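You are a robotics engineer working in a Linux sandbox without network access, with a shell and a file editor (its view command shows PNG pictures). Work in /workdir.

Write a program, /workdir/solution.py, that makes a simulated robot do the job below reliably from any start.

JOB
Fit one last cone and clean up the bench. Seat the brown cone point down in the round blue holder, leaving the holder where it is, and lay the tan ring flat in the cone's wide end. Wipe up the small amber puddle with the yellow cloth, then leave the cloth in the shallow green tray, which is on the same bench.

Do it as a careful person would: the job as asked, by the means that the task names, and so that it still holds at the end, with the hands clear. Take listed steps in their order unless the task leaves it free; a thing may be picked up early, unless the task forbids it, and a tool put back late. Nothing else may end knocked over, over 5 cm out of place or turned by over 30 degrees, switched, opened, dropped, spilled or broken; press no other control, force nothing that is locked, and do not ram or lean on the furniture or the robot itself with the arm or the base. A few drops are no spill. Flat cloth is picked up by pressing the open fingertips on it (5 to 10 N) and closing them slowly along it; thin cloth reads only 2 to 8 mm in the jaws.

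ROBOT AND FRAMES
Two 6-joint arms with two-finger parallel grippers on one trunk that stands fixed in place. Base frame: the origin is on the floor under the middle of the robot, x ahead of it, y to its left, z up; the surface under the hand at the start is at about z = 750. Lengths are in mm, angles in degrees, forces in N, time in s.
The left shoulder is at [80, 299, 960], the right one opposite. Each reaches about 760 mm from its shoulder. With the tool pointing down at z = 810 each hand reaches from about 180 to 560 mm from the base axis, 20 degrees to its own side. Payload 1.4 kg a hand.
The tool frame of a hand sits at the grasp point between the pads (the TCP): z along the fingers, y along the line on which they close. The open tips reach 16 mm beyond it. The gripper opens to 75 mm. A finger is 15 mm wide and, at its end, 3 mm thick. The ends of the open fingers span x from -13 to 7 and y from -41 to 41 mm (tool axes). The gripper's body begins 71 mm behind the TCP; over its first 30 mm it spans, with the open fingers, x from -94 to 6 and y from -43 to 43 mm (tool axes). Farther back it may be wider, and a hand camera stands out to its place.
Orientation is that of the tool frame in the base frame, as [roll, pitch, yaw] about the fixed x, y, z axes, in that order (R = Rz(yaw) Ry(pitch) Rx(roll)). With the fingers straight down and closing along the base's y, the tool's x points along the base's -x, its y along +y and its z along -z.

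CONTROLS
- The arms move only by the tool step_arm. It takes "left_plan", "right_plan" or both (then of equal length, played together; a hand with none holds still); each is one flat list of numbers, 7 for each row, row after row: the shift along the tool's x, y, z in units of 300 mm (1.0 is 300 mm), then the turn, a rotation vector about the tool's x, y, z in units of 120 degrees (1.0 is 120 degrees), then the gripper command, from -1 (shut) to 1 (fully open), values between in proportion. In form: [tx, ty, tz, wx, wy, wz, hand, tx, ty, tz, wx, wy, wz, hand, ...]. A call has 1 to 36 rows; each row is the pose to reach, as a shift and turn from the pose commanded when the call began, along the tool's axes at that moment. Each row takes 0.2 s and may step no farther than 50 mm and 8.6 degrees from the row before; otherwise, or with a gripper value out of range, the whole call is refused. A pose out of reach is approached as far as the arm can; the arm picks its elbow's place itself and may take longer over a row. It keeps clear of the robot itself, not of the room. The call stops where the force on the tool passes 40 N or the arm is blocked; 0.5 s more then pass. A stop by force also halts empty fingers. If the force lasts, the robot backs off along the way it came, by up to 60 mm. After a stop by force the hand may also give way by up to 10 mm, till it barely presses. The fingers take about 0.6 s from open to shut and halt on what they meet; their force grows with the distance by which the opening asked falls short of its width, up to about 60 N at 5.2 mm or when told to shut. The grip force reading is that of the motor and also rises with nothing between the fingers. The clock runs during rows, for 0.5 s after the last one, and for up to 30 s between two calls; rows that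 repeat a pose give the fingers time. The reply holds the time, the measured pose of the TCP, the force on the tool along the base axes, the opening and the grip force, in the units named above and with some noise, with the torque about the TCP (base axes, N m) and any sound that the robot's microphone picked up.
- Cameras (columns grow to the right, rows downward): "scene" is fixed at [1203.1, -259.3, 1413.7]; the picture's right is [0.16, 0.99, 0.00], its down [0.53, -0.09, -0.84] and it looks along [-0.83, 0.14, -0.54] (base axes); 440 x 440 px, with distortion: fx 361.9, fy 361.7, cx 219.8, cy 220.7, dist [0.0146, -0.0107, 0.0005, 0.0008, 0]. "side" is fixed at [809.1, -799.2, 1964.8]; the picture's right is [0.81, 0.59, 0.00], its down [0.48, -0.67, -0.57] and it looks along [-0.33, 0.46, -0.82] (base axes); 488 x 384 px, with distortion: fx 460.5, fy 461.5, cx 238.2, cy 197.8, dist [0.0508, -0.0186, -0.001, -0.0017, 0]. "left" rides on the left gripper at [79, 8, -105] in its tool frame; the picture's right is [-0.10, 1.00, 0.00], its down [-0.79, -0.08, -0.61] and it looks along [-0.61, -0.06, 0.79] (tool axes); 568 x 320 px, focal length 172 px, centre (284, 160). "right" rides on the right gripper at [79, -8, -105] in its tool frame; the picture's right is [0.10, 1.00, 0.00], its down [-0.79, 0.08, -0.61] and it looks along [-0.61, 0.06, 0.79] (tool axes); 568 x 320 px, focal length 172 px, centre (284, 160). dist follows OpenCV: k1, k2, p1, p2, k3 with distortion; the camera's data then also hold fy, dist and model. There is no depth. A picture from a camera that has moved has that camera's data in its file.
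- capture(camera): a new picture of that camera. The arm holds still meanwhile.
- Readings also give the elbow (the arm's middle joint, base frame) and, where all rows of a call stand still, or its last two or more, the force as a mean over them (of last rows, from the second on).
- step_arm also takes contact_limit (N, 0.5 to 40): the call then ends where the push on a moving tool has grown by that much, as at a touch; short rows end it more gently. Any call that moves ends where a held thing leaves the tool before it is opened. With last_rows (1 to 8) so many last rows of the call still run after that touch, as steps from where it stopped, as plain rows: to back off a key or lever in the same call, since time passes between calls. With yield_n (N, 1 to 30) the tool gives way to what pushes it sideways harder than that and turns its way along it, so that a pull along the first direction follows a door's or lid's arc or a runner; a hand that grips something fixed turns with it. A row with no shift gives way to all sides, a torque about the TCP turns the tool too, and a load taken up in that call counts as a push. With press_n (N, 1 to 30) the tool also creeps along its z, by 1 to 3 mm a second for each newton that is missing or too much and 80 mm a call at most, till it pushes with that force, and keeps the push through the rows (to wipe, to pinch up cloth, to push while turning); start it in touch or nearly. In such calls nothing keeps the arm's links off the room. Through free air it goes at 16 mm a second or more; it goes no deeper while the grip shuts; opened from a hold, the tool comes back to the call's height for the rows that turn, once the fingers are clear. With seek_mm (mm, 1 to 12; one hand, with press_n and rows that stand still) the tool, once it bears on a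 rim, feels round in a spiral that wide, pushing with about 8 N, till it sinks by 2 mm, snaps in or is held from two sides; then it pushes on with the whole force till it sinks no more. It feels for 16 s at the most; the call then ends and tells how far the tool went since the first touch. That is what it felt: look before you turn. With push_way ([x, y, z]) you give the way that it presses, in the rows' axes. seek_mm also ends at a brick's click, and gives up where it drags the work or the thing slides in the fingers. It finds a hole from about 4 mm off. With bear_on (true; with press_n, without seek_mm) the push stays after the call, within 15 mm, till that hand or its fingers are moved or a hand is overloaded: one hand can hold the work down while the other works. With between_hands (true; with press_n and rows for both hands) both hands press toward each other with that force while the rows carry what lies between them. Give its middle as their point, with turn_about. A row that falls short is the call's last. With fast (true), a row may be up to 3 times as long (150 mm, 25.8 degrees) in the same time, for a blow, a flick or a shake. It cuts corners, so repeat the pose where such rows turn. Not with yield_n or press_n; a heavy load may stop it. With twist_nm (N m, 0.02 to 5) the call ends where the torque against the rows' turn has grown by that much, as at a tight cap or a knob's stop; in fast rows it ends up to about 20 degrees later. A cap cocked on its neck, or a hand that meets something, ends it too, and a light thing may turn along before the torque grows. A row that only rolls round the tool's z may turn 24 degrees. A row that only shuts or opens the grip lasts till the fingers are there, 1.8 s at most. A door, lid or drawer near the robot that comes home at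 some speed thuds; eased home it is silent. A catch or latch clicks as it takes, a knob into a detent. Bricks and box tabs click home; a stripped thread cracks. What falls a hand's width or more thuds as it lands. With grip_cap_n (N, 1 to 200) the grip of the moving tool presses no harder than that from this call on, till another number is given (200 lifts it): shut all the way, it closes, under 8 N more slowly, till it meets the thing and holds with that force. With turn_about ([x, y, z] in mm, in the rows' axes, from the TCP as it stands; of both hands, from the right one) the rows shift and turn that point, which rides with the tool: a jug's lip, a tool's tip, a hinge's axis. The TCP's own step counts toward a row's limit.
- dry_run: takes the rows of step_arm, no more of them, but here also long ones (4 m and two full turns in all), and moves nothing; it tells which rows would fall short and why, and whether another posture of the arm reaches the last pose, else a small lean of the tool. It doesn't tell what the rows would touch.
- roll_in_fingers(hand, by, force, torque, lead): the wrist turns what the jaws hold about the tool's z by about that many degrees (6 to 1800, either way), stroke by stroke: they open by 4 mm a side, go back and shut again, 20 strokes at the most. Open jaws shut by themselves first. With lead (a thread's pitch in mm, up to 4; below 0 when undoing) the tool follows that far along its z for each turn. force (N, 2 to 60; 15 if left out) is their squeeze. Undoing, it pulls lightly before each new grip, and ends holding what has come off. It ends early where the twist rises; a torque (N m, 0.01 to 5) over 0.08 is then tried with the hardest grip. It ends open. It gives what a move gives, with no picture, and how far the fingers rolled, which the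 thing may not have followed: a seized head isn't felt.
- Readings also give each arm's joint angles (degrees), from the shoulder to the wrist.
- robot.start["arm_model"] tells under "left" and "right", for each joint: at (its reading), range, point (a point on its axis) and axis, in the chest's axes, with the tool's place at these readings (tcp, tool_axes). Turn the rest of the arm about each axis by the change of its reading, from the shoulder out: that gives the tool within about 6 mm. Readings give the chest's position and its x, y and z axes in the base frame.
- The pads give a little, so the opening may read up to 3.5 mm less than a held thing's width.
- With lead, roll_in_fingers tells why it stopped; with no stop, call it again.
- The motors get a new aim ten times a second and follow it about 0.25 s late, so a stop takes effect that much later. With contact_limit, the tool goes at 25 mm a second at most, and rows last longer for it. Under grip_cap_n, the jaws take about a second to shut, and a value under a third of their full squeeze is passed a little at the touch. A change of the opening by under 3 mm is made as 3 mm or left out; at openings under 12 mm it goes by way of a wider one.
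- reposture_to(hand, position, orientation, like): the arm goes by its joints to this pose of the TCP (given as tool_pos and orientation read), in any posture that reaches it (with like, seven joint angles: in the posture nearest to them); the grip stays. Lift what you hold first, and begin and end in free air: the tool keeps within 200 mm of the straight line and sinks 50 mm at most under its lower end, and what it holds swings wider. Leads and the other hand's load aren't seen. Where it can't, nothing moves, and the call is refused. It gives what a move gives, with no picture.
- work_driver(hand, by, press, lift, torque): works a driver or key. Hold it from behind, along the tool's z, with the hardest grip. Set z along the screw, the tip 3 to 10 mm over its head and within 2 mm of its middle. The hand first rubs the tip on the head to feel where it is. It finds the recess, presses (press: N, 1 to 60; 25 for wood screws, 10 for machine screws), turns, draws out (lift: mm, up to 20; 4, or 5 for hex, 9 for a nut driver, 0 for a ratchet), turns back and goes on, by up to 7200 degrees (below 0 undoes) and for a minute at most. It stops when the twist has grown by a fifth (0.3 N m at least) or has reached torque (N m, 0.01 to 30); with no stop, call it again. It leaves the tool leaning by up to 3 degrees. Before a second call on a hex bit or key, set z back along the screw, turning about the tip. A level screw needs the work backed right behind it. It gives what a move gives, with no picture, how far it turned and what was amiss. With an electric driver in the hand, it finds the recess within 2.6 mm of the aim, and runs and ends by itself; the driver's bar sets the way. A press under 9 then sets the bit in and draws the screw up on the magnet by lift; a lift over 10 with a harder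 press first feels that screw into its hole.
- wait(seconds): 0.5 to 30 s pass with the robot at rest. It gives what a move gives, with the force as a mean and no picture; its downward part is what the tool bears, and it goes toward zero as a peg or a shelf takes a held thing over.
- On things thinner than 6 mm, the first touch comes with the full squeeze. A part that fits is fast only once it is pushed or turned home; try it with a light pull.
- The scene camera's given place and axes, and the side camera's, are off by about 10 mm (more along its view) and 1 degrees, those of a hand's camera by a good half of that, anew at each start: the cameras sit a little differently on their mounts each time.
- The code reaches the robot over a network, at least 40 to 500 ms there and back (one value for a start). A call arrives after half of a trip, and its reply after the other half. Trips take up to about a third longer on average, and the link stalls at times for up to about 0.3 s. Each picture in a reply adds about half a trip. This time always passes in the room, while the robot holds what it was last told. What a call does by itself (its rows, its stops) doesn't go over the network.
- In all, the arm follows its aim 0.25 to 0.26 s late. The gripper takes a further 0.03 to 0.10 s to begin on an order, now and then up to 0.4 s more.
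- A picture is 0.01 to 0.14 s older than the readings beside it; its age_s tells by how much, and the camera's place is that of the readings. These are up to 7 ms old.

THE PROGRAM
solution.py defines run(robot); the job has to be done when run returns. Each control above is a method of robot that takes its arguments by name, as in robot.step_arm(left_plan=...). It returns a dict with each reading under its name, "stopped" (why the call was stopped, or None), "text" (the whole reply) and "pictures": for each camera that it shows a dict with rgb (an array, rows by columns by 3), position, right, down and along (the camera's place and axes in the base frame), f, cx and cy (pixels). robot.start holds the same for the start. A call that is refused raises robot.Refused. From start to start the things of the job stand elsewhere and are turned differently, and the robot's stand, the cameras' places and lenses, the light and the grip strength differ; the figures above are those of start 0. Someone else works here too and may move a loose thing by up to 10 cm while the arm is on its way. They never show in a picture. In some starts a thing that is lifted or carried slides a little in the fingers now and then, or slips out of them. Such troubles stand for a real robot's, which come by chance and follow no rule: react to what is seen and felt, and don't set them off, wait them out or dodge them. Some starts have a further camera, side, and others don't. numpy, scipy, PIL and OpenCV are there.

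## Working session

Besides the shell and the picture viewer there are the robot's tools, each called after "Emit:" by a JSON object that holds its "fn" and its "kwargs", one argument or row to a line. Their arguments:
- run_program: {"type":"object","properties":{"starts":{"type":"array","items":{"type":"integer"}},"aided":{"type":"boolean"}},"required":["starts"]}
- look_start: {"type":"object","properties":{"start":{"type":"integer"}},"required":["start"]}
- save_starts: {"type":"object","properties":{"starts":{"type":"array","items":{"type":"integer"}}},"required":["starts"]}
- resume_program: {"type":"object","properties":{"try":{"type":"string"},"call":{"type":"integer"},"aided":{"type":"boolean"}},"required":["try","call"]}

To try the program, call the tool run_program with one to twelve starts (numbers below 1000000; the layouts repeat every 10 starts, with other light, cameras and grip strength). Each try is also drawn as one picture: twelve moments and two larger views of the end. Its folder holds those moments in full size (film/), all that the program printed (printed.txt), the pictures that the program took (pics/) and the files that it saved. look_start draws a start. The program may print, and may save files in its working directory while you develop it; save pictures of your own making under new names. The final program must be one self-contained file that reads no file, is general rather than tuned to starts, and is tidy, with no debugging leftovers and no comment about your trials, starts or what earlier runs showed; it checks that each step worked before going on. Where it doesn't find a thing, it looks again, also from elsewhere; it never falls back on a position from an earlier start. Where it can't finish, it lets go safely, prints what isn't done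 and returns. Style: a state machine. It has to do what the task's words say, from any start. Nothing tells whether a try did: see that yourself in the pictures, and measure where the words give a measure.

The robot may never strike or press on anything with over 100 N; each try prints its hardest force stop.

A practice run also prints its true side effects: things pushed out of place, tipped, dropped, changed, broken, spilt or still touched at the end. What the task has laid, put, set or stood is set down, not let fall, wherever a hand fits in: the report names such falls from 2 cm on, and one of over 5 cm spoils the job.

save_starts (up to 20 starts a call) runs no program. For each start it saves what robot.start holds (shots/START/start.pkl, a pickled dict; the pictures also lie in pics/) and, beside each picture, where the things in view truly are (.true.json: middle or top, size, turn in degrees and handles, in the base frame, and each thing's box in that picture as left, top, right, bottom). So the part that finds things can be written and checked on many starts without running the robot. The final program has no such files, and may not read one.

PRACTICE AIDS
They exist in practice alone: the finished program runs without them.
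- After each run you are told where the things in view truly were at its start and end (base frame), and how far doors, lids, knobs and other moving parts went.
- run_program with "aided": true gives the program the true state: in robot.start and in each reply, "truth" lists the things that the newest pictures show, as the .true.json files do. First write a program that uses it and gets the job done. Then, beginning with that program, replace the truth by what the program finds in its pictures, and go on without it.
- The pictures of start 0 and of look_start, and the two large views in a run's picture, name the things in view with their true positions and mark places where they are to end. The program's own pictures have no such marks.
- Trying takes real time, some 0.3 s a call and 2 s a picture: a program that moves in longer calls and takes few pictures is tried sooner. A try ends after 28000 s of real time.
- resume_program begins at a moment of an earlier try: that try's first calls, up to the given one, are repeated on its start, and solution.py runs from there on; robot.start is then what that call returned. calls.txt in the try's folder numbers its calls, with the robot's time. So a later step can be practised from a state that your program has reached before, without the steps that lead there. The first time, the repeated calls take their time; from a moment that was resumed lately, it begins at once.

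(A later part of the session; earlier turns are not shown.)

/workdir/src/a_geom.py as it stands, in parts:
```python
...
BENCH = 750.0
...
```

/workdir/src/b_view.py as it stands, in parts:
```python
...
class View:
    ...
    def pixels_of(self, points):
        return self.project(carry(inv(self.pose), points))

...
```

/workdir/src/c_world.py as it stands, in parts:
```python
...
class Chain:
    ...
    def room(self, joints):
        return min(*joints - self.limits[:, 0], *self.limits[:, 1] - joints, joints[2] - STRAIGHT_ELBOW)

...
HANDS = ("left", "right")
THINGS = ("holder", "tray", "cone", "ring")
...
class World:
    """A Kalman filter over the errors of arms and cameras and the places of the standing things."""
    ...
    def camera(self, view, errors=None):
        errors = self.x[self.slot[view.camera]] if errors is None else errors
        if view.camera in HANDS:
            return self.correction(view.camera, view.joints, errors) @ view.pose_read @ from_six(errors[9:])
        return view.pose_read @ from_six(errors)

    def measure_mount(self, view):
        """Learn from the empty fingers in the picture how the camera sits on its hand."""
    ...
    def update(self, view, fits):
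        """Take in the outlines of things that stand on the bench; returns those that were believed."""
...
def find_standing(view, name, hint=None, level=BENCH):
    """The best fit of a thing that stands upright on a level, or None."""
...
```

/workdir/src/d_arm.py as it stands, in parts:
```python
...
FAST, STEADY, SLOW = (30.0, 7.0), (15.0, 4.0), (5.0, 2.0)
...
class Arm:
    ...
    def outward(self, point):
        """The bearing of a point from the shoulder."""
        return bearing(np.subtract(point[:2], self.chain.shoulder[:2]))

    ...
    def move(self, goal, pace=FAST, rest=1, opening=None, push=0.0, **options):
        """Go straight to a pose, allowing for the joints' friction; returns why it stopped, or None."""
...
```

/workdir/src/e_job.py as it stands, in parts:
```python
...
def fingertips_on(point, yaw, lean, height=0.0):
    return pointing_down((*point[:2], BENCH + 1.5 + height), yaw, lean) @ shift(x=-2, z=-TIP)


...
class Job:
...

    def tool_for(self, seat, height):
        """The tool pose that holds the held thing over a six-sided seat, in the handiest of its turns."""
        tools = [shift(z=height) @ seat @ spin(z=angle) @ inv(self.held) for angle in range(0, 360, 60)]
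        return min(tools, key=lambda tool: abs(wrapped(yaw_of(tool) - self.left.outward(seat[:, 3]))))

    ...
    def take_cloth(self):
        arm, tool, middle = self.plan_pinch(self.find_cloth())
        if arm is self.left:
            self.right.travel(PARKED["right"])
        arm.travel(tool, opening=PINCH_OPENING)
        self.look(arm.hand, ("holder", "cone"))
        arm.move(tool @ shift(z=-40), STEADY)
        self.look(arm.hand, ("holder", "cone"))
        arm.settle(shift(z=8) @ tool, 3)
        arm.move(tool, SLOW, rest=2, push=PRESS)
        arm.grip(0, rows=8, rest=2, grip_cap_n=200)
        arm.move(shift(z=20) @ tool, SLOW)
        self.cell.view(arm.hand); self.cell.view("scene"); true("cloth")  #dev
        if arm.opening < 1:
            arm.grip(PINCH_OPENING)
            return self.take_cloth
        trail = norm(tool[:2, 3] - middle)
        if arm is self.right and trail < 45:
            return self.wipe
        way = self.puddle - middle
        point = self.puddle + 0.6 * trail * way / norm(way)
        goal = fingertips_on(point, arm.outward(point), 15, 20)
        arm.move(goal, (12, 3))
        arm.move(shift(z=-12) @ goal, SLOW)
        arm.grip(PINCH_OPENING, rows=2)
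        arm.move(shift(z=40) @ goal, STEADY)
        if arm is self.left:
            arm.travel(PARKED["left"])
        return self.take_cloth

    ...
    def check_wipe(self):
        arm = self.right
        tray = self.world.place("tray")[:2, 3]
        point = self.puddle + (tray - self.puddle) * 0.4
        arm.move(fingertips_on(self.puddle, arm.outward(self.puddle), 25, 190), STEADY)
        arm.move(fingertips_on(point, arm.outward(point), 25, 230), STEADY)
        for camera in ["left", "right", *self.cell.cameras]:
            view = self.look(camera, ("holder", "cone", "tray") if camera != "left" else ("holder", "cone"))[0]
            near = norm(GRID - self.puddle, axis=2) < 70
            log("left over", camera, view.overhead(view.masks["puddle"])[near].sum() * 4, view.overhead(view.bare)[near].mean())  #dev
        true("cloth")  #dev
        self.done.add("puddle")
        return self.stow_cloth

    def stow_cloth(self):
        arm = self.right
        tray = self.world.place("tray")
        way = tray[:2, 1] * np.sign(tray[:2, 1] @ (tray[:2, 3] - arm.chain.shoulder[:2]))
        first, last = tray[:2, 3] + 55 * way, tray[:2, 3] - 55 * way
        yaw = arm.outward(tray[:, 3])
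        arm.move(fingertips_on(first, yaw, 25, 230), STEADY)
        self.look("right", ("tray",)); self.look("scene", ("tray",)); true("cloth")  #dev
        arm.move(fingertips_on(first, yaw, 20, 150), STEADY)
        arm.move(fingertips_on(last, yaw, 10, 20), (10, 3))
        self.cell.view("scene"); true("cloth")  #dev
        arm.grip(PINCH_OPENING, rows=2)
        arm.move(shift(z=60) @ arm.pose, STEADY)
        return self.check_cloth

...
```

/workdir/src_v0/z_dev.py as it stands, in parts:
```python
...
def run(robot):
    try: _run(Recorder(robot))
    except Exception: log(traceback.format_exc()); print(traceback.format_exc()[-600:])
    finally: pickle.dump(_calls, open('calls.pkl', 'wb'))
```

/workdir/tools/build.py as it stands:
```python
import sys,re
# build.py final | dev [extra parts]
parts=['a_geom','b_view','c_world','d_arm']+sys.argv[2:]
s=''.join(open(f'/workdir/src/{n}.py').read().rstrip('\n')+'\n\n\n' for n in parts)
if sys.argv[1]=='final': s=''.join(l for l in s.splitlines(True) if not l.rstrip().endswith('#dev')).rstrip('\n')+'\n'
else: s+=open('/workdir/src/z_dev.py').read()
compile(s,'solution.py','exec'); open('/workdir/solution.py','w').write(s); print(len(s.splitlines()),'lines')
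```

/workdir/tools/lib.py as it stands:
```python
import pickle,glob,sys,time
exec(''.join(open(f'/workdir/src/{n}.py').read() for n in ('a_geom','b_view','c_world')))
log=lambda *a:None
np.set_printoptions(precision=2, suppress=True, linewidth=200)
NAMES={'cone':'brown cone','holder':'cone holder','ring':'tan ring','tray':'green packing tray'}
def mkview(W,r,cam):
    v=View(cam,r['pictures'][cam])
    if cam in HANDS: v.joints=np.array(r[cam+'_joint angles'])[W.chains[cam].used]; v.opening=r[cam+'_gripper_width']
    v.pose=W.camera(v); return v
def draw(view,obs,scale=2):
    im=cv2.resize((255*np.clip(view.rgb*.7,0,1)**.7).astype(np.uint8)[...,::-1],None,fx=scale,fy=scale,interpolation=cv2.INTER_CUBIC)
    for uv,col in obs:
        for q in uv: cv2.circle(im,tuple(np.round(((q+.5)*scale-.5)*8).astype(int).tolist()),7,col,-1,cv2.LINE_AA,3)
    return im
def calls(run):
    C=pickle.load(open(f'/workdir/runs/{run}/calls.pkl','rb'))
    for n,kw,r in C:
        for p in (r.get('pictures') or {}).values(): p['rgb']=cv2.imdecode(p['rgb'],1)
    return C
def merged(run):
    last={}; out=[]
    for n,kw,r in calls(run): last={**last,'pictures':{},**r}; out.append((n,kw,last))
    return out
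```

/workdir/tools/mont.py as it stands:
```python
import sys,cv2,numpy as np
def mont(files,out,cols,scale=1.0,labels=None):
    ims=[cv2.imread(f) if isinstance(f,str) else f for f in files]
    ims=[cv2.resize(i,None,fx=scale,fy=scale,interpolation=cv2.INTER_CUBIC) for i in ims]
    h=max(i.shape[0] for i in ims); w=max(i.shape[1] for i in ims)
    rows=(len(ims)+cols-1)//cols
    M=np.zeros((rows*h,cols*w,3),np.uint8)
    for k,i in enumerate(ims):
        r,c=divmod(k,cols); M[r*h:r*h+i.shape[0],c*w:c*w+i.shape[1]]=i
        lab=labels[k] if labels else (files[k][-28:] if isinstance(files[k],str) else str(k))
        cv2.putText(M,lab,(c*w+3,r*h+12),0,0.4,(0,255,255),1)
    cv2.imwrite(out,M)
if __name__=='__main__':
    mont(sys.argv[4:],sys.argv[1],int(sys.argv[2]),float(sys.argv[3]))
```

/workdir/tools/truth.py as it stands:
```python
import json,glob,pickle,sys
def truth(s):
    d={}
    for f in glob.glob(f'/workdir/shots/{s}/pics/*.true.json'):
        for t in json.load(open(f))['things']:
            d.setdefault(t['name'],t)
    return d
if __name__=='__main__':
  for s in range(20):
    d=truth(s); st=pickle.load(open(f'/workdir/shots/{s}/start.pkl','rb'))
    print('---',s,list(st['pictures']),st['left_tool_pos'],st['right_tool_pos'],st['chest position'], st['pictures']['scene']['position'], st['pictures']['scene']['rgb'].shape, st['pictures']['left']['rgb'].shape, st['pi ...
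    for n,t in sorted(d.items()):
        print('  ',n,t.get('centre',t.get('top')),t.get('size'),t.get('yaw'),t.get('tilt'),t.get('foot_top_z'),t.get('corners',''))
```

```bash
cd /workdir && grep -v survey runs/013_start0/log.txt | cut -c1-190
```

```text
[0 0] STATE begin
[0 0] puddle [390.8 95.3]
[0 0]    TRUE (brown cone (334 251 799) -32 0 (750 849) ) (tan ring (324 383 758) 141 0 (750 766) ) (yellow wiping cloth (608 50 751) None None None 752) (green packing tray (404 -357 775) 6
[1 4] move right [260.0 -330.0 990.0] off [2.1 -0.6 1.0 -0.5 0.0 -0.1] F [0.3 1.3 0.7] w 75 el 104.1 
[1 4] STATE take_cone
[1 4] grasp cone yaw -31.69 lean 15 merit 18.79
[2 7] move left [283.0 211.8 926.4] off [-0.9 -0.4 0.3 0.0 0.1 0.4] F [2.7 -2.6 0.6] w 75 el 128.1 
[4 9] move left [302.6 218.3 880.8] off [2.0 -1.1 -0.4 -0.0 -0.1 -0.2] F [-1.0 -0.8 1.8] w 32.5 el 134 
[6 11] move left [318.6 223.5 844.2] off [-0.9 1.1 0.6 0.1 -0.1 -0.3] F [-1.2 -0.2 1.5] w 32.5 el 137.5 
[7 13] move left [318.6 223.5 844.2] off [-2.0 1.0 -1.6 0.1 0.5 -0.1] F [-2.8 0.8 0.0] w 32.5 el 137.5 
[8 14] move left [318.6 223.5 844.2] off [0.6 -0.3 0.2 -0.2 0.0 0.1] F [-2.4 0.9 -0.4] w 32.5 el 137.1 
[10 17] grip left 0 -> 11.1 22.4 F [0.1 -0.7 0.0] 
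[11 19] move left [320.8 223.1 908.9] off [-0.8 0.6 -0.8 0.2 0.4 -0.1] F [2.5 -1.4 -1.4] w 11.1 el 127.5 
[11 19] STATE seat_cone
[12 19] held cone 0.96 0.79 88 change [-3.2 1.6 -0.6 -0.2 0.2 -0.3] at [333.8 246.5 813.3] 0.19 28.01
[12 19]    TRUE (brown cone (332 251 862) -32 0 (812 912) ) (cone holder (450 290 776) -90 0 (750 802) )
[13 22] move left [441.0 262.1 906.7] off [-0.1 -0.4 -0.1 -0.3 -0.2 0.2] F [-3.8 0.9 -1.3] w 11.1 el 104.3 
[14 22] held cone 0.98 0.79 87 change [-0.6 -0.9 -0.2 -0.2 0.5 -0.3] at [451.5 280.4 811.6] 0.85 31.86
[14 22]    TRUE (brown cone (451 286 860) -28 1 (811 910) ) (cone holder (450 290 776) -90 0 (750 802) )
[15 24] move left [438.9 261.0 864.1] off [-0.1 -1.3 1.9 -0.2 0.1 -0.2] F [0.3 -0.7 2.2] w 11.1 el 110.2 
[16 25] move left [438.9 261.0 864.1] off [0.0 -0.5 -0.5 -0.2 0.2 -0.3] F [-0.4 0.4 1.2] w 11.1 el 110.5 
[17 25] held cone 0.95 0.79 65 change [2.1 0.1 -0.5 0.0 -0.6 0.8] at [453.2 284.8 768.3] 0.33 32.28
[17 25]    TRUE (brown cone (451 289 818) -29 0 (768 867) ) (cone holder (450 290 776) -90 0 (750 802) )
[18 27] move left [438.9 261.0 847.1] off [-0.6 1.1 2.4 0.3 -0.3 0.0] F [0.2 -0.8 3.1] w 11.1 el 112.7 
[19 29] grip left 32 -> 32.1 0 F [0.1 0.6 0.2] 
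[20 31] move left [415.1 251.1 904.3] off [0.4 1.1 -5.6 0.3 0.3 0.3] F [0.8 0.8 -1.9] w 32.1 el 110.9 
[20 31] STATE check_cone
[21 31] seated 0.96 0.84 [-0.0 0.4 -0.4 0.1 -0.3 -0.8]
[21 31]    TRUE (brown cone (451 291 804) -29 0 (754 853) ) (cone holder (451 291 776) -89 0 (750 802) )
[21 31] STATE take_ring
[21 31] grasp ring yaw 21.55 lean 15 merit 19.57
[22 34] move left [290.6 363.8 900.0] off [1.1 0.4 1.8 0.1 -0.8 -0.0] F [3.5 0.0 0.3] w 74.5 el 130.5 
[24 36] move left [313.6 373.4 807.7] off [-1.3 -2.0 0.0 -0.4 0.1 0.1] F [0.6 0.1 1.8] w 74.5 el 137.8 
[26 39] move left [321.2 376.3 773.9] off [-0.6 -0.5 -1.3 -0.3 0.4 0.3] F [-0.8 -1.2 2.0] w 74.5 el 138.2 
[27 40] move left [321.2 376.3 773.9] off [-0.1 0.3 -1.2 0.1 0.1 -0.3] F [2.7 0.1 -2.3] w 74.5 el 138.3 
[28 42] move left [321.2 376.3 773.9] off [0.8 0.7 1.2 0.3 -0.4 -0.0] F [3.1 1.0 -1.3] w 74.5 el 138.4 
[29 43] move left [321.2 376.3 773.9] off [-0.3 0.1 0.6 0.1 -0.1 -0.0] F [-1.2 0.0 1.3] w 74.5 el 138.4 
[31 46] grip left 45 -> 57.1 16.3 F [-0.5 0.5 2.0] 
[32 48] move left [288.5 363.4 900.0] off [0.8 0.4 -0.5 -0.0 0.1 -0.1] F [1.4 2.2 -1.5] w 57.1 el 130.2 
[32 48] STATE lay_ring
[33 48] held ring 0.64 0.47 79 change [0.0 -0.7 1.1 -0.3 0.5 -0.3] at [293.8 366.0 877.0] 0.46 141.03
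[33 48]    TRUE (tan ring (293 372 884) 141 0 (876 893) )
[34 52] move left [446.5 287.0 900.1] off [-0.1 0.4 2.2 0.1 -0.2 0.0] F [2.4 2.1 -0.7] w 57.1 el 94.1 
[35 52] held ring 0.91 0.58 23 change [0.5 0.0 0.8 -1.0 0.4 -0.6] at [450.6 286.0 879.2] 1.2 90.22
[35 52]    TRUE (tan ring (449 292 887) 91 0 (879 895) )
[36 54] move left [446.8 287.0 875.1] off [-0.1 0.2 0.3 0.0 -0.4 -0.0] F [0.2 0.2 0.5] w 57.1 el 98.3 
[37 56] move left [446.8 287.0 870.1] off [-1.3 -0.2 -0.4 -0.2 0.4 -0.1] F [0.0 0.2 2.3] w 57.1 el 98.3 
[38 56] held ring 0.92 0.51 15 change [3.4 2.9 2.8 -2.1 5.2 -6.2] at [446.3 287.9 848.9] 5.66 84.45
[38 56]    TRUE (tan ring (449 291 855) 91 1 (846 863) )
[39 58] grip left 75 -> 75 0.1 F [-3.5 1.3 0.6] 
[40 59] move left [445.6 286.3 914.9] off [1.1 0.3 -3.6 -0.1 0.2 -0.1] F [0.3 -1.1 -1.8] w 75 el 91.3 
[40 59] STATE check_ring
[41 59] laid 0.99 0.93 88 [0.9 -0.5 1.0 -0.6 0.5 60.1] 0.72
[41 59]    TRUE (brown cone (451 291 804) -29 0 (754 853) ) (tan ring (451 291 845) 91 0 (837 853) ) (cone holder (451 291 776) -89 0 (750 802) )
[42 62] move left [250.0 370.0 990.0] off [1.4 -0.6 2.3 0.1 -0.6 -0.1] F [4.0 0.1 1.5] w 75 el 108 
[42 62] STATE take_cloth
[43 64] move right [400.0 -120.0 980.0] off [-2.6 0.4 2.0 0.5 0.2 0.3] F [-6.5 -3.6 -3.3] w 75 el 65.5 
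[44 64] cloth right 36124 [610.8 37.3]
[44 64]    TRUE (yellow wiping cloth (608 50 751) None None None 752)
[45 64] cloth scene 39472 [608.7 43.4]
[45 64]    TRUE (yellow wiping cloth (608 50 751) None None None 752)
[45 64] pinch left [550.0 104.0] 16 0 middle [608.7 43.4]
[46 71] move right [260.0 -330.0 990.0] off [0.6 1.6 0.1 -0.2 -0.4 -0.3] F [3.1 0.4 1.0] w 75 el 104.9 
[47 74] move left [512.4 119.0 900.0] off [-2.6 1.0 0.6 0.1 -0.2 0.2] F [-9.9 4.5 -2.1] w 60.1 el 61.1 
[49 77] move left [537.5 109.0 805.9] off [2.0 0.8 -0.3 0.3 0.3 0.2] F [-11.9 3.1 0.7] w 60.1 el 58.6 
[51 78] move left [547.7 104.9 775.4] off [-0.6 -0.1 1.4 -0.1 -0.2 -0.1] F [-4.8 2.0 0.4] w 60.1 el 57.4 
[52 82] move left [547.7 104.9 767.4] off [-2.0 0.2 0.7 0.2 1.0 -0.2] F [-5.7 2.2 9.4] w 60.1 el 55.9 
[53 86] grip left 0 -> 2.1 42.4 F [-2.9 0.7 9.2] 
[54 90] move left [547.7 104.9 787.4] off [-3.9 1.0 -7.5 0.1 0.7 -0.0] F [10.4 -3.9 -1.6] w 2.1 el 56.9 
[56 90]    TRUE (yellow wiping cloth (601 61 755) None None None 783)
[57 94] move left [338.4 108.5 787.5] off [3.3 2.0 0.7 -0.3 -0.2 0.5] F [3.1 -1.1 -0.8] w 2.1 el 122.1 
[58 96] move left [338.4 108.5 775.5] off [0.2 -2.1 2.4 -0.3 -0.7 -0.2] F [1.1 0.8 2.0] w 2.1 el 123.3 
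[59 97] grip left 60 -> 60.1 0.1 F [1.2 -0.2 1.9] 
[60 99] move left [338.4 108.5 827.5] off [-1.2 -0.7 -1.8 0.2 0.2 -0.3] F [0.3 0.0 -2.4] w 60.1 el 119.1 
[61 100] move left [321.1 118.9 900.0] off [-1.9 1.8 0.8 -0.1 -0.1 0.1] F [0.4 0.4 -1.6] w 60.1 el 115 
[62 103] move left [250.0 370.0 990.0] off [4.2 -1.8 -2.0 -0.4 -0.0 -0.1] F [-2.2 -2.0 -1.9] w 60.1 el 108.1 
[62 103] STATE take_cloth
[63 106] move right [400.0 -120.0 980.0] off [-1.1 -1.9 -0.8 0.3 0.2 0.3] F [-2.7 -1.8 -1.5] w 75 el 66.3 
[64 106] cloth right 32052 [422.5 101.9]
[64 106]    TRUE (yellow wiping cloth (419 112 755) None None None 783)
[65 106] cloth scene 32968 [427.1 102.6]
[65 106]    TRUE (yellow wiping cloth (419 112 755) None None None 783)
[65 106] pinch right [428.0 102.0] 22 0 middle [427.1 102.6]
[66 109] move right [388.9 59.3 900.0] off [0.3 0.2 0.1 -0.3 0.0 -0.0] F [-3.6 -4.5 -0.8] w 60.1 el 63.3 
[68 111] move right [415.1 87.9 804.2] off [-0.1 0.8 1.1 -0.4 0.0 -0.1] F [-5.1 -4.5 1.0] w 60.1 el 57.3 
[70 113] move right [425.2 98.9 775.1] off [1.7 3.2 1.8 0.6 -0.6 0.1] F [-2.1 -2.2 1.3] w 60.1 el 51.8 
[71 114] move right [425.2 98.9 775.1] off [-0.1 0.4 -0.2 0.0 -0.0 0.2] F [-8.6 -7.7 0.3] w 60.1 el 51.6 
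[72 118] move right [425.2 98.9 767.1] off [-1.5 -0.9 3.9 -0.3 0.4 0.1] F [-1.3 -0.5 10.6] w 60.1 el 51.8 
[73 127] grip right 0 -> 2.3 59.5 F [-0.2 0.6 10.8] 
[74 130] move right [425.2 98.9 787.1] off [-2.4 -2.7 -9.1 -0.9 0.7 -0.3] F [7.8 9.0 -2.0] w 2.3 el 50.6 
[76 130]    TRUE (yellow wiping cloth (420 115 756) None None None 780)
[76 130] STATE wipe
[77 133] move right [387.1 90.9 781.6] off [1.8 -1.9 -0.1 0.1 -0.3 -0.4] F [5.0 3.4 -1.6] w 2.3 el 80.6 
[78 141] wiped 2.3 [-4.5 -3.2 9.8 -0.8 1.4 0.0]
[81 141]    TRUE (yellow wiping cloth (399 109 758) None None None 789)
[81 141] STATE check_wipe
[82 144] move right [387.6 91.5 956.8] off [-0.2 -0.6 13.2 0.8 -1.1 0.2] F [-4.8 -6.6 -3.3] w 2.3 el 42.1 
[83 148] move right [391.3 -91.6 996.8] off [-0.1 3.9 -2.7 -0.1 -0.0 0.4] F [3.4 2.4 0.9] w 2.3 el 83 
[84 148] left over left 0 1
[85 148] left over right 0 0.93
[86 148] left over scene 0 1
[87 148] left over side 0 0.73
[87 148]    TRUE (yellow wiping cloth (402 -76 938) None None None 998)
[87 148] STATE stow_cloth
[88 154] move right [444.7 -391.8 996.8] off [-1.1 -1.6 0.4 0.1 0.2 0.1] F [-2.3 1.3 -1.5] w 2.3 el 81.7 
[90 154]    TRUE (yellow wiping cloth (459 -391 942) None None None 1003)
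[91 156] move right [446.1 -392.1 917.2] off [-0.8 -1.1 1.1 0.3 -0.4 0.1] F [1.2 -0.5 0.8] w 2.3 el 91.6 
[92 160] move right [353.6 -337.5 787.6] off [1.2 0.9 0.3 -0.0 -0.0 -0.1] F [-1.2 -0.8 2.1] w 2.3 el 122 
[93 160]    TRUE (yellow wiping cloth (383 -354 766) None None None 791)
[94 162] grip right 60 -> 60.3 0.1 F [1.2 -1.4 1.5] 
[95 164] move right [354.5 -336.5 847.7] off [1.2 -0.0 -1.9 0.0 0.3 -0.1] F [0.9 -0.5 -2.3] w 60.3 el 116.2 
[95 164] STATE check_cloth
[96 165] move right [346.6 -334.5 900.0] off [0.0 0.2 1.2 -0.0 -0.1 0.1] F [0.4 -1.1 -3.0] w 60.3 el 111 
[97 166] move right [313.5 -348.4 990.0] off [-2.3 0.0 1.3 -0.1 0.2 -0.2] F [-3.9 0.9 -1.7] w 75 el 91.6 
[98 166] in tray 9412 [61.3 78.6]
[99 166]    TRUE (yellow wiping cloth (384 -356 767) None None None 796) (green packing tray (404 -357 775) 60 0 (750 800) )
```

View /workdir/runs/013_start0/film.png

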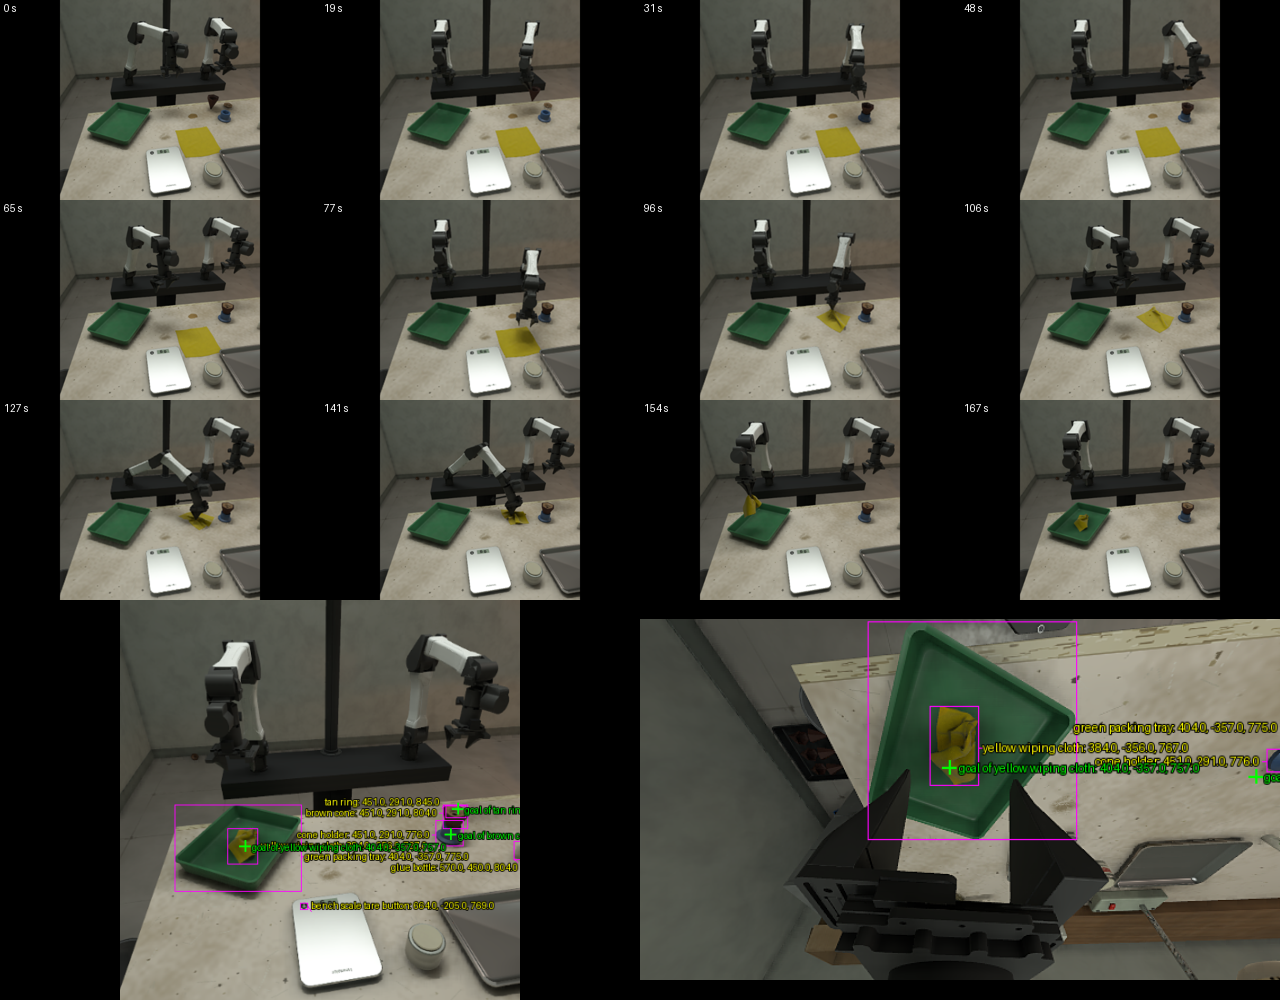

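```bash
cd /workdir && cat > tools/spot.py <<'E'
import sys; sys.path.insert(0,'/workdir/tools')
from lib import *
from mont import mont
from truth import truth
# spot.py run i j k ... : top-down crops round the puddle's place
def crops(run,idx=None):
    M=merged(run); W=World(M[0][2]); T=truth(int(run.split('start')[1])%10)
    h=np.array(T['blue cone holder']['top'][:2]) if 'blue cone holder' in T else np.array(T['cone holder']['centre'][:2]); p=h+(-59,-187)
    for cam in M[0][2]['pictures']:
        v=mkview(W,M[0][2],cam)
        if cam in HANDS: W.measure_mount(v); v.pose=W.camera(v)
        W.update(v,{n:f for n in THINGS for f in [find_standing(v,n)] if f})
    out=[];lab=[]
    for i in idx:
        r=M[i][2]
        for cam in r['pictures']:
            v=mkview(W,r,cam); g=np.stack(np.meshgrid(p[0]+np.arange(130,-130,-1.),p[1]+np.arange(130,-130,-1.),[BENCH],indexing='ij'),-1)[:,:,0]
            px=v.pixels_of(g.reshape(-1,3)).reshape(260,260,2).astype(np.float32)
            out.append((255*np.clip(cv2.remap(v.rgb,px[...,0],px[...,1],cv2.INTER_LINEAR)*.75,0,1)).astype(np.uint8)[...,::-1].copy()); lab.append(f'{run[4:]} {i%len(M)} {cam}')
    return out,lab
if __name__=='__main__':
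    o,l=crops(sys.argv[1],[int(x) for x in sys.argv[2:]]); mont(o,'/workdir/view/m.png',5,1.0,l)
E
python3 tools/spot.py 013_start0 0 44 64 80 84 85 86 87 99; grep -v survey runs/013_start8/log.txt | cut -c1-170 | grep -v "move\|STATE" 
```

```text
[0 0] puddle [443.4 99.5]
[0 0]    TRUE (brown cone (360 190 799) -90 0 (750 849) ) (tan ring (413 417 758) 49 0 (750 766) ) (yellow wiping cloth (658 50 751) None None None 752) (green packing tr
[1 4] grasp cone yaw -29.47 lean 15 merit 19.62
[11 19] grip left 0 -> 10.9 24.9 F [1.1 -0.9 0.1] 
[13 21] held cone 0.98 0.79 88 change [-3.3 0.5 -2.4 -0.5 0.9 0.0] at [362.7 192.1 811.1] 0.6 30.66
[13 21]    TRUE (brown cone (358 191 860) -90 0 (810 909) ) (cone holder (500 290 776) -90 0 (750 802) )
[15 25] held cone 0.96 0.79 68 change [-0.1 -1.2 0.1 -0.3 0.1 -0.2] at [503.2 283.0 814.4] 0.87 30.64
[15 25]    TRUE (brown cone (501 283 864) -90 1 (813 914) ) (cone holder (500 290 776) -90 0 (750 802) )
[17 26] held cone 0.97 0.8 69 change [0.2 0.3 -0.2 -0.0 -0.3 0.1] at [502.0 287.4 809.7] 0.28 30.71
[17 26]    TRUE (brown cone (500 287 859) -90 1 (809 909) ) (cone holder (500 290 776) -90 0 (750 802) )
[21 31] held cone 0.92 0.8 63 change [1.2 -2.3 0.7 -1.5 -0.4 -0.1] at [505.9 288.5 768.9] 1.55 30.55
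[21 31]    TRUE (brown cone (501 291 817) -90 0 (768 867) ) (cone holder (500 290 776) -90 0 (750 802) )
[23 35] grip left 32 -> 32 0 F [-1.0 -1.0 1.0] 
[25 36] seated 0.98 0.87 [-0.5 -0.4 -0.4 -0.3 0.1 -0.3]
[25 36]    TRUE (brown cone (500 290 804) -90 0 (754 853) ) (cone holder (500 290 776) -90 0 (750 802) )
[25 36] grasp ring yaw 46.95 lean 15 merit 17.68
[33 50] grip left 45 -> 57.3 15.8 F [-2.6 -0.7 0.6] 
[35 53] held ring 0.88 0.85 99 change [1.6 0.4 0.2 -0.2 -5.7 -0.3] at [391.0 391.5 874.6] 5.16 48.78
[35 53]    TRUE (tan ring (389 392 881) 48 4 (870 891) )
[37 58] held ring 0.91 0.59 21 change [1.1 0.5 -0.8 -0.5 -6.0 -0.7] at [506.1 290.3 877.9] 6.27 -30.3
[37 58]    TRUE (tan ring (503 292 885) -30 5 (874 897) )
[45 69] held ring 0.96 0.57 23 change [-3.9 -0.8 3.5 2.2 -4.8 -2.2] at [499.2 290.7 850.7] 5.67 -31.95
[45 69]    TRUE (tan ring (501 291 854) -30 5 (843 865) )
[46 71] grip left 75 -> 74.9 0 F [2.5 -0.1 1.3] 
[48 73] laid 0.99 0.93 94 [-0.1 -0.4 2.6 0.6 -0.3 -59.6] 0.68
[48 73]    TRUE (brown cone (500 290 804) -90 1 (754 854) ) (tan ring (500 290 845) -30 1 (837 854) ) (cone holder (500 290 776) -90 0 (750 802) )
[51 78] cloth right 38180 [661.2 49.7]
[51 78]    TRUE (yellow wiping cloth (658 50 751) None None None 752)
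[52 78] cloth scene 39568 [661.5 50.0]
[52 78]    TRUE (yellow wiping cloth (658 50 751) None None None 752)
[52 78] pinch left [600.0 110.0] 22 0 middle [661.5 50.0]
[64 108] grip left 0 -> 2 54.3 F [-6.2 1.7 9.4] 
[67 112]    TRUE (yellow wiping cloth (655 58 755) None None None 784)
[70 120] grip left 60 -> 60.1 0 F [-1.0 0.0 1.1] 
[75 129] cloth right 29012 [474.5 95.9]
[75 129]    TRUE (yellow wiping cloth (467 102 755) None None None 781)
[76 129] cloth scene 31528 [479.6 98.2]
[76 129]    TRUE (yellow wiping cloth (467 102 755) None None None 781)
[76 129] pinch right [480.0 98.0] 22 0 middle [479.6 98.2]
[83 145] grip right 0 -> 2.3 49.8 F [-3.2 -2.0 8.5] 
[86 149]    TRUE (yellow wiping cloth (467 103 756) None None None 779)
[88 162] wiped 2.3 [-9.0 -0.6 8.0 -0.4 1.2 0.2]
[91 162]    TRUE (yellow wiping cloth (433 108 757) None None None 780)
[91 162] TROUBLE the right hand can't reach [440.  96. 957.]
[94 162]    TRUE (brown cone (500 290 804) -90 1 (754 854) ) (tan ring (500 290 845) -30 1 (837 854) ) (yellow wiping cloth (433 108 757) None None None 780) (cone holder
```

View /workdir/view/m.png

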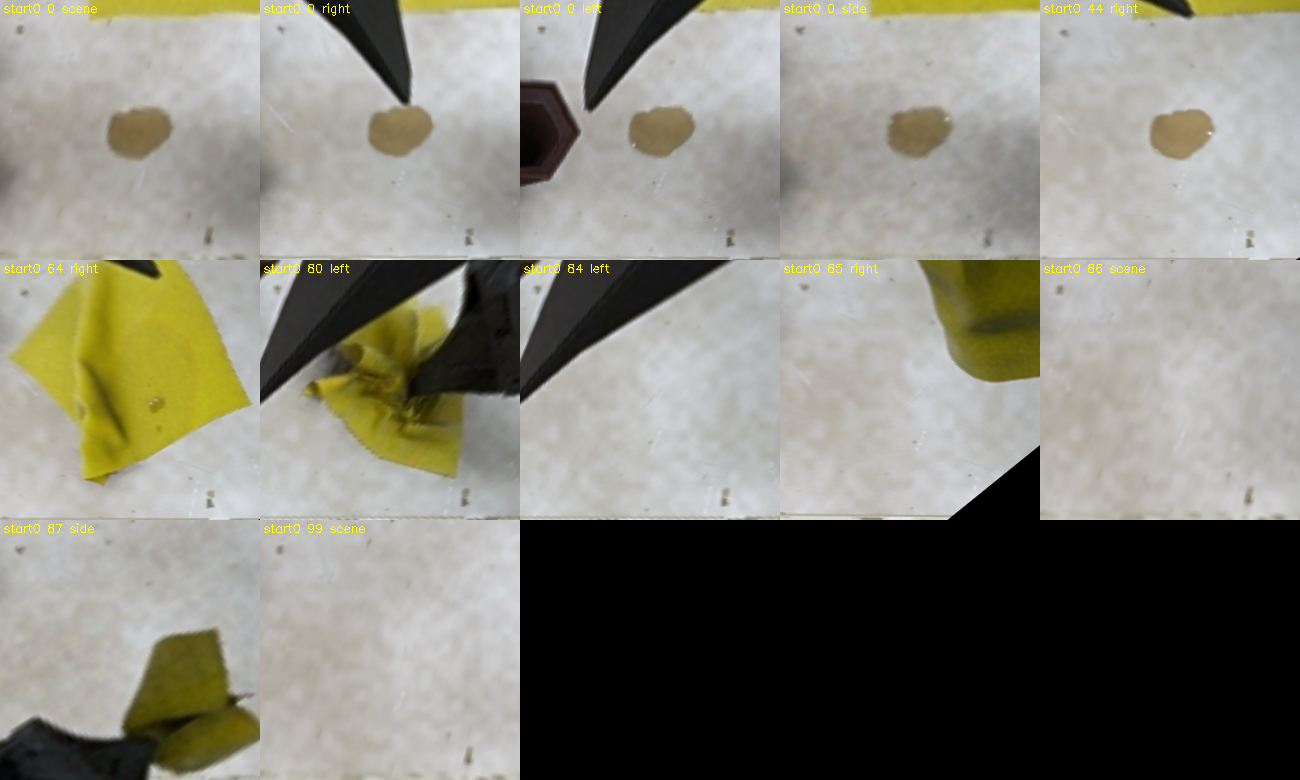

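```bash
cd /workdir && python3 - <<'E'
def sub(f,a,b):
    s=open(f).read(); assert s.count(a)==1,(f,a,s.count(a)); open(f,'w').write(s.replace(a,b))
J='src/e_job.py'
sub(J,'''    def tool_for(self''','''    def over(self, arm, point, height, yaw=None):
        """The fingertips at a height over a point, leaning no more than the reach calls for."""
        yaw = arm.outward(point) if yaw is None else yaw
        tools = [fingertips_on(point, yaw, lean, height) for lean in (12, 18, 24, 30, 36, 42)]
        return next((tool for tool in tools if arm.room(tool) > 22), tools[-1])

    def tool_for(self''')
sub(J,'''        arm.move(fingertips_on(self.puddle, arm.outward(self.puddle), 25, 190), STEADY)
        arm.move(fingertips_on(point, arm.outward(point), 25, 230), STEADY)
''','''        arm.move(self.over(arm, self.puddle, 130), STEADY, rest=0)
        arm.move(self.over(arm, point, 230), STEADY)
''')
sub(J,'''        arm.move(fingertips_on(first, yaw, 25, 230), STEADY)''','''        arm.move(self.over(arm, first, 230, yaw), STEADY)''')
sub(J,'''        arm.move(fingertips_on(first, yaw, 20, 150), STEADY)
        arm.move(fingertips_on(last, yaw, 10, 20), (10, 3))''','''        arm.move(self.over(arm, first, 150, yaw), STEADY)
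        arm.move(self.over(arm, last, 20, yaw), (10, 3))''')
sub(J,"goal = fingertips_on(point, arm.outward(point), 15, 20)","goal = self.over(arm, point, 20)")
E
python3 tools/build.py dev e_job
```

```text
1305 lines
```

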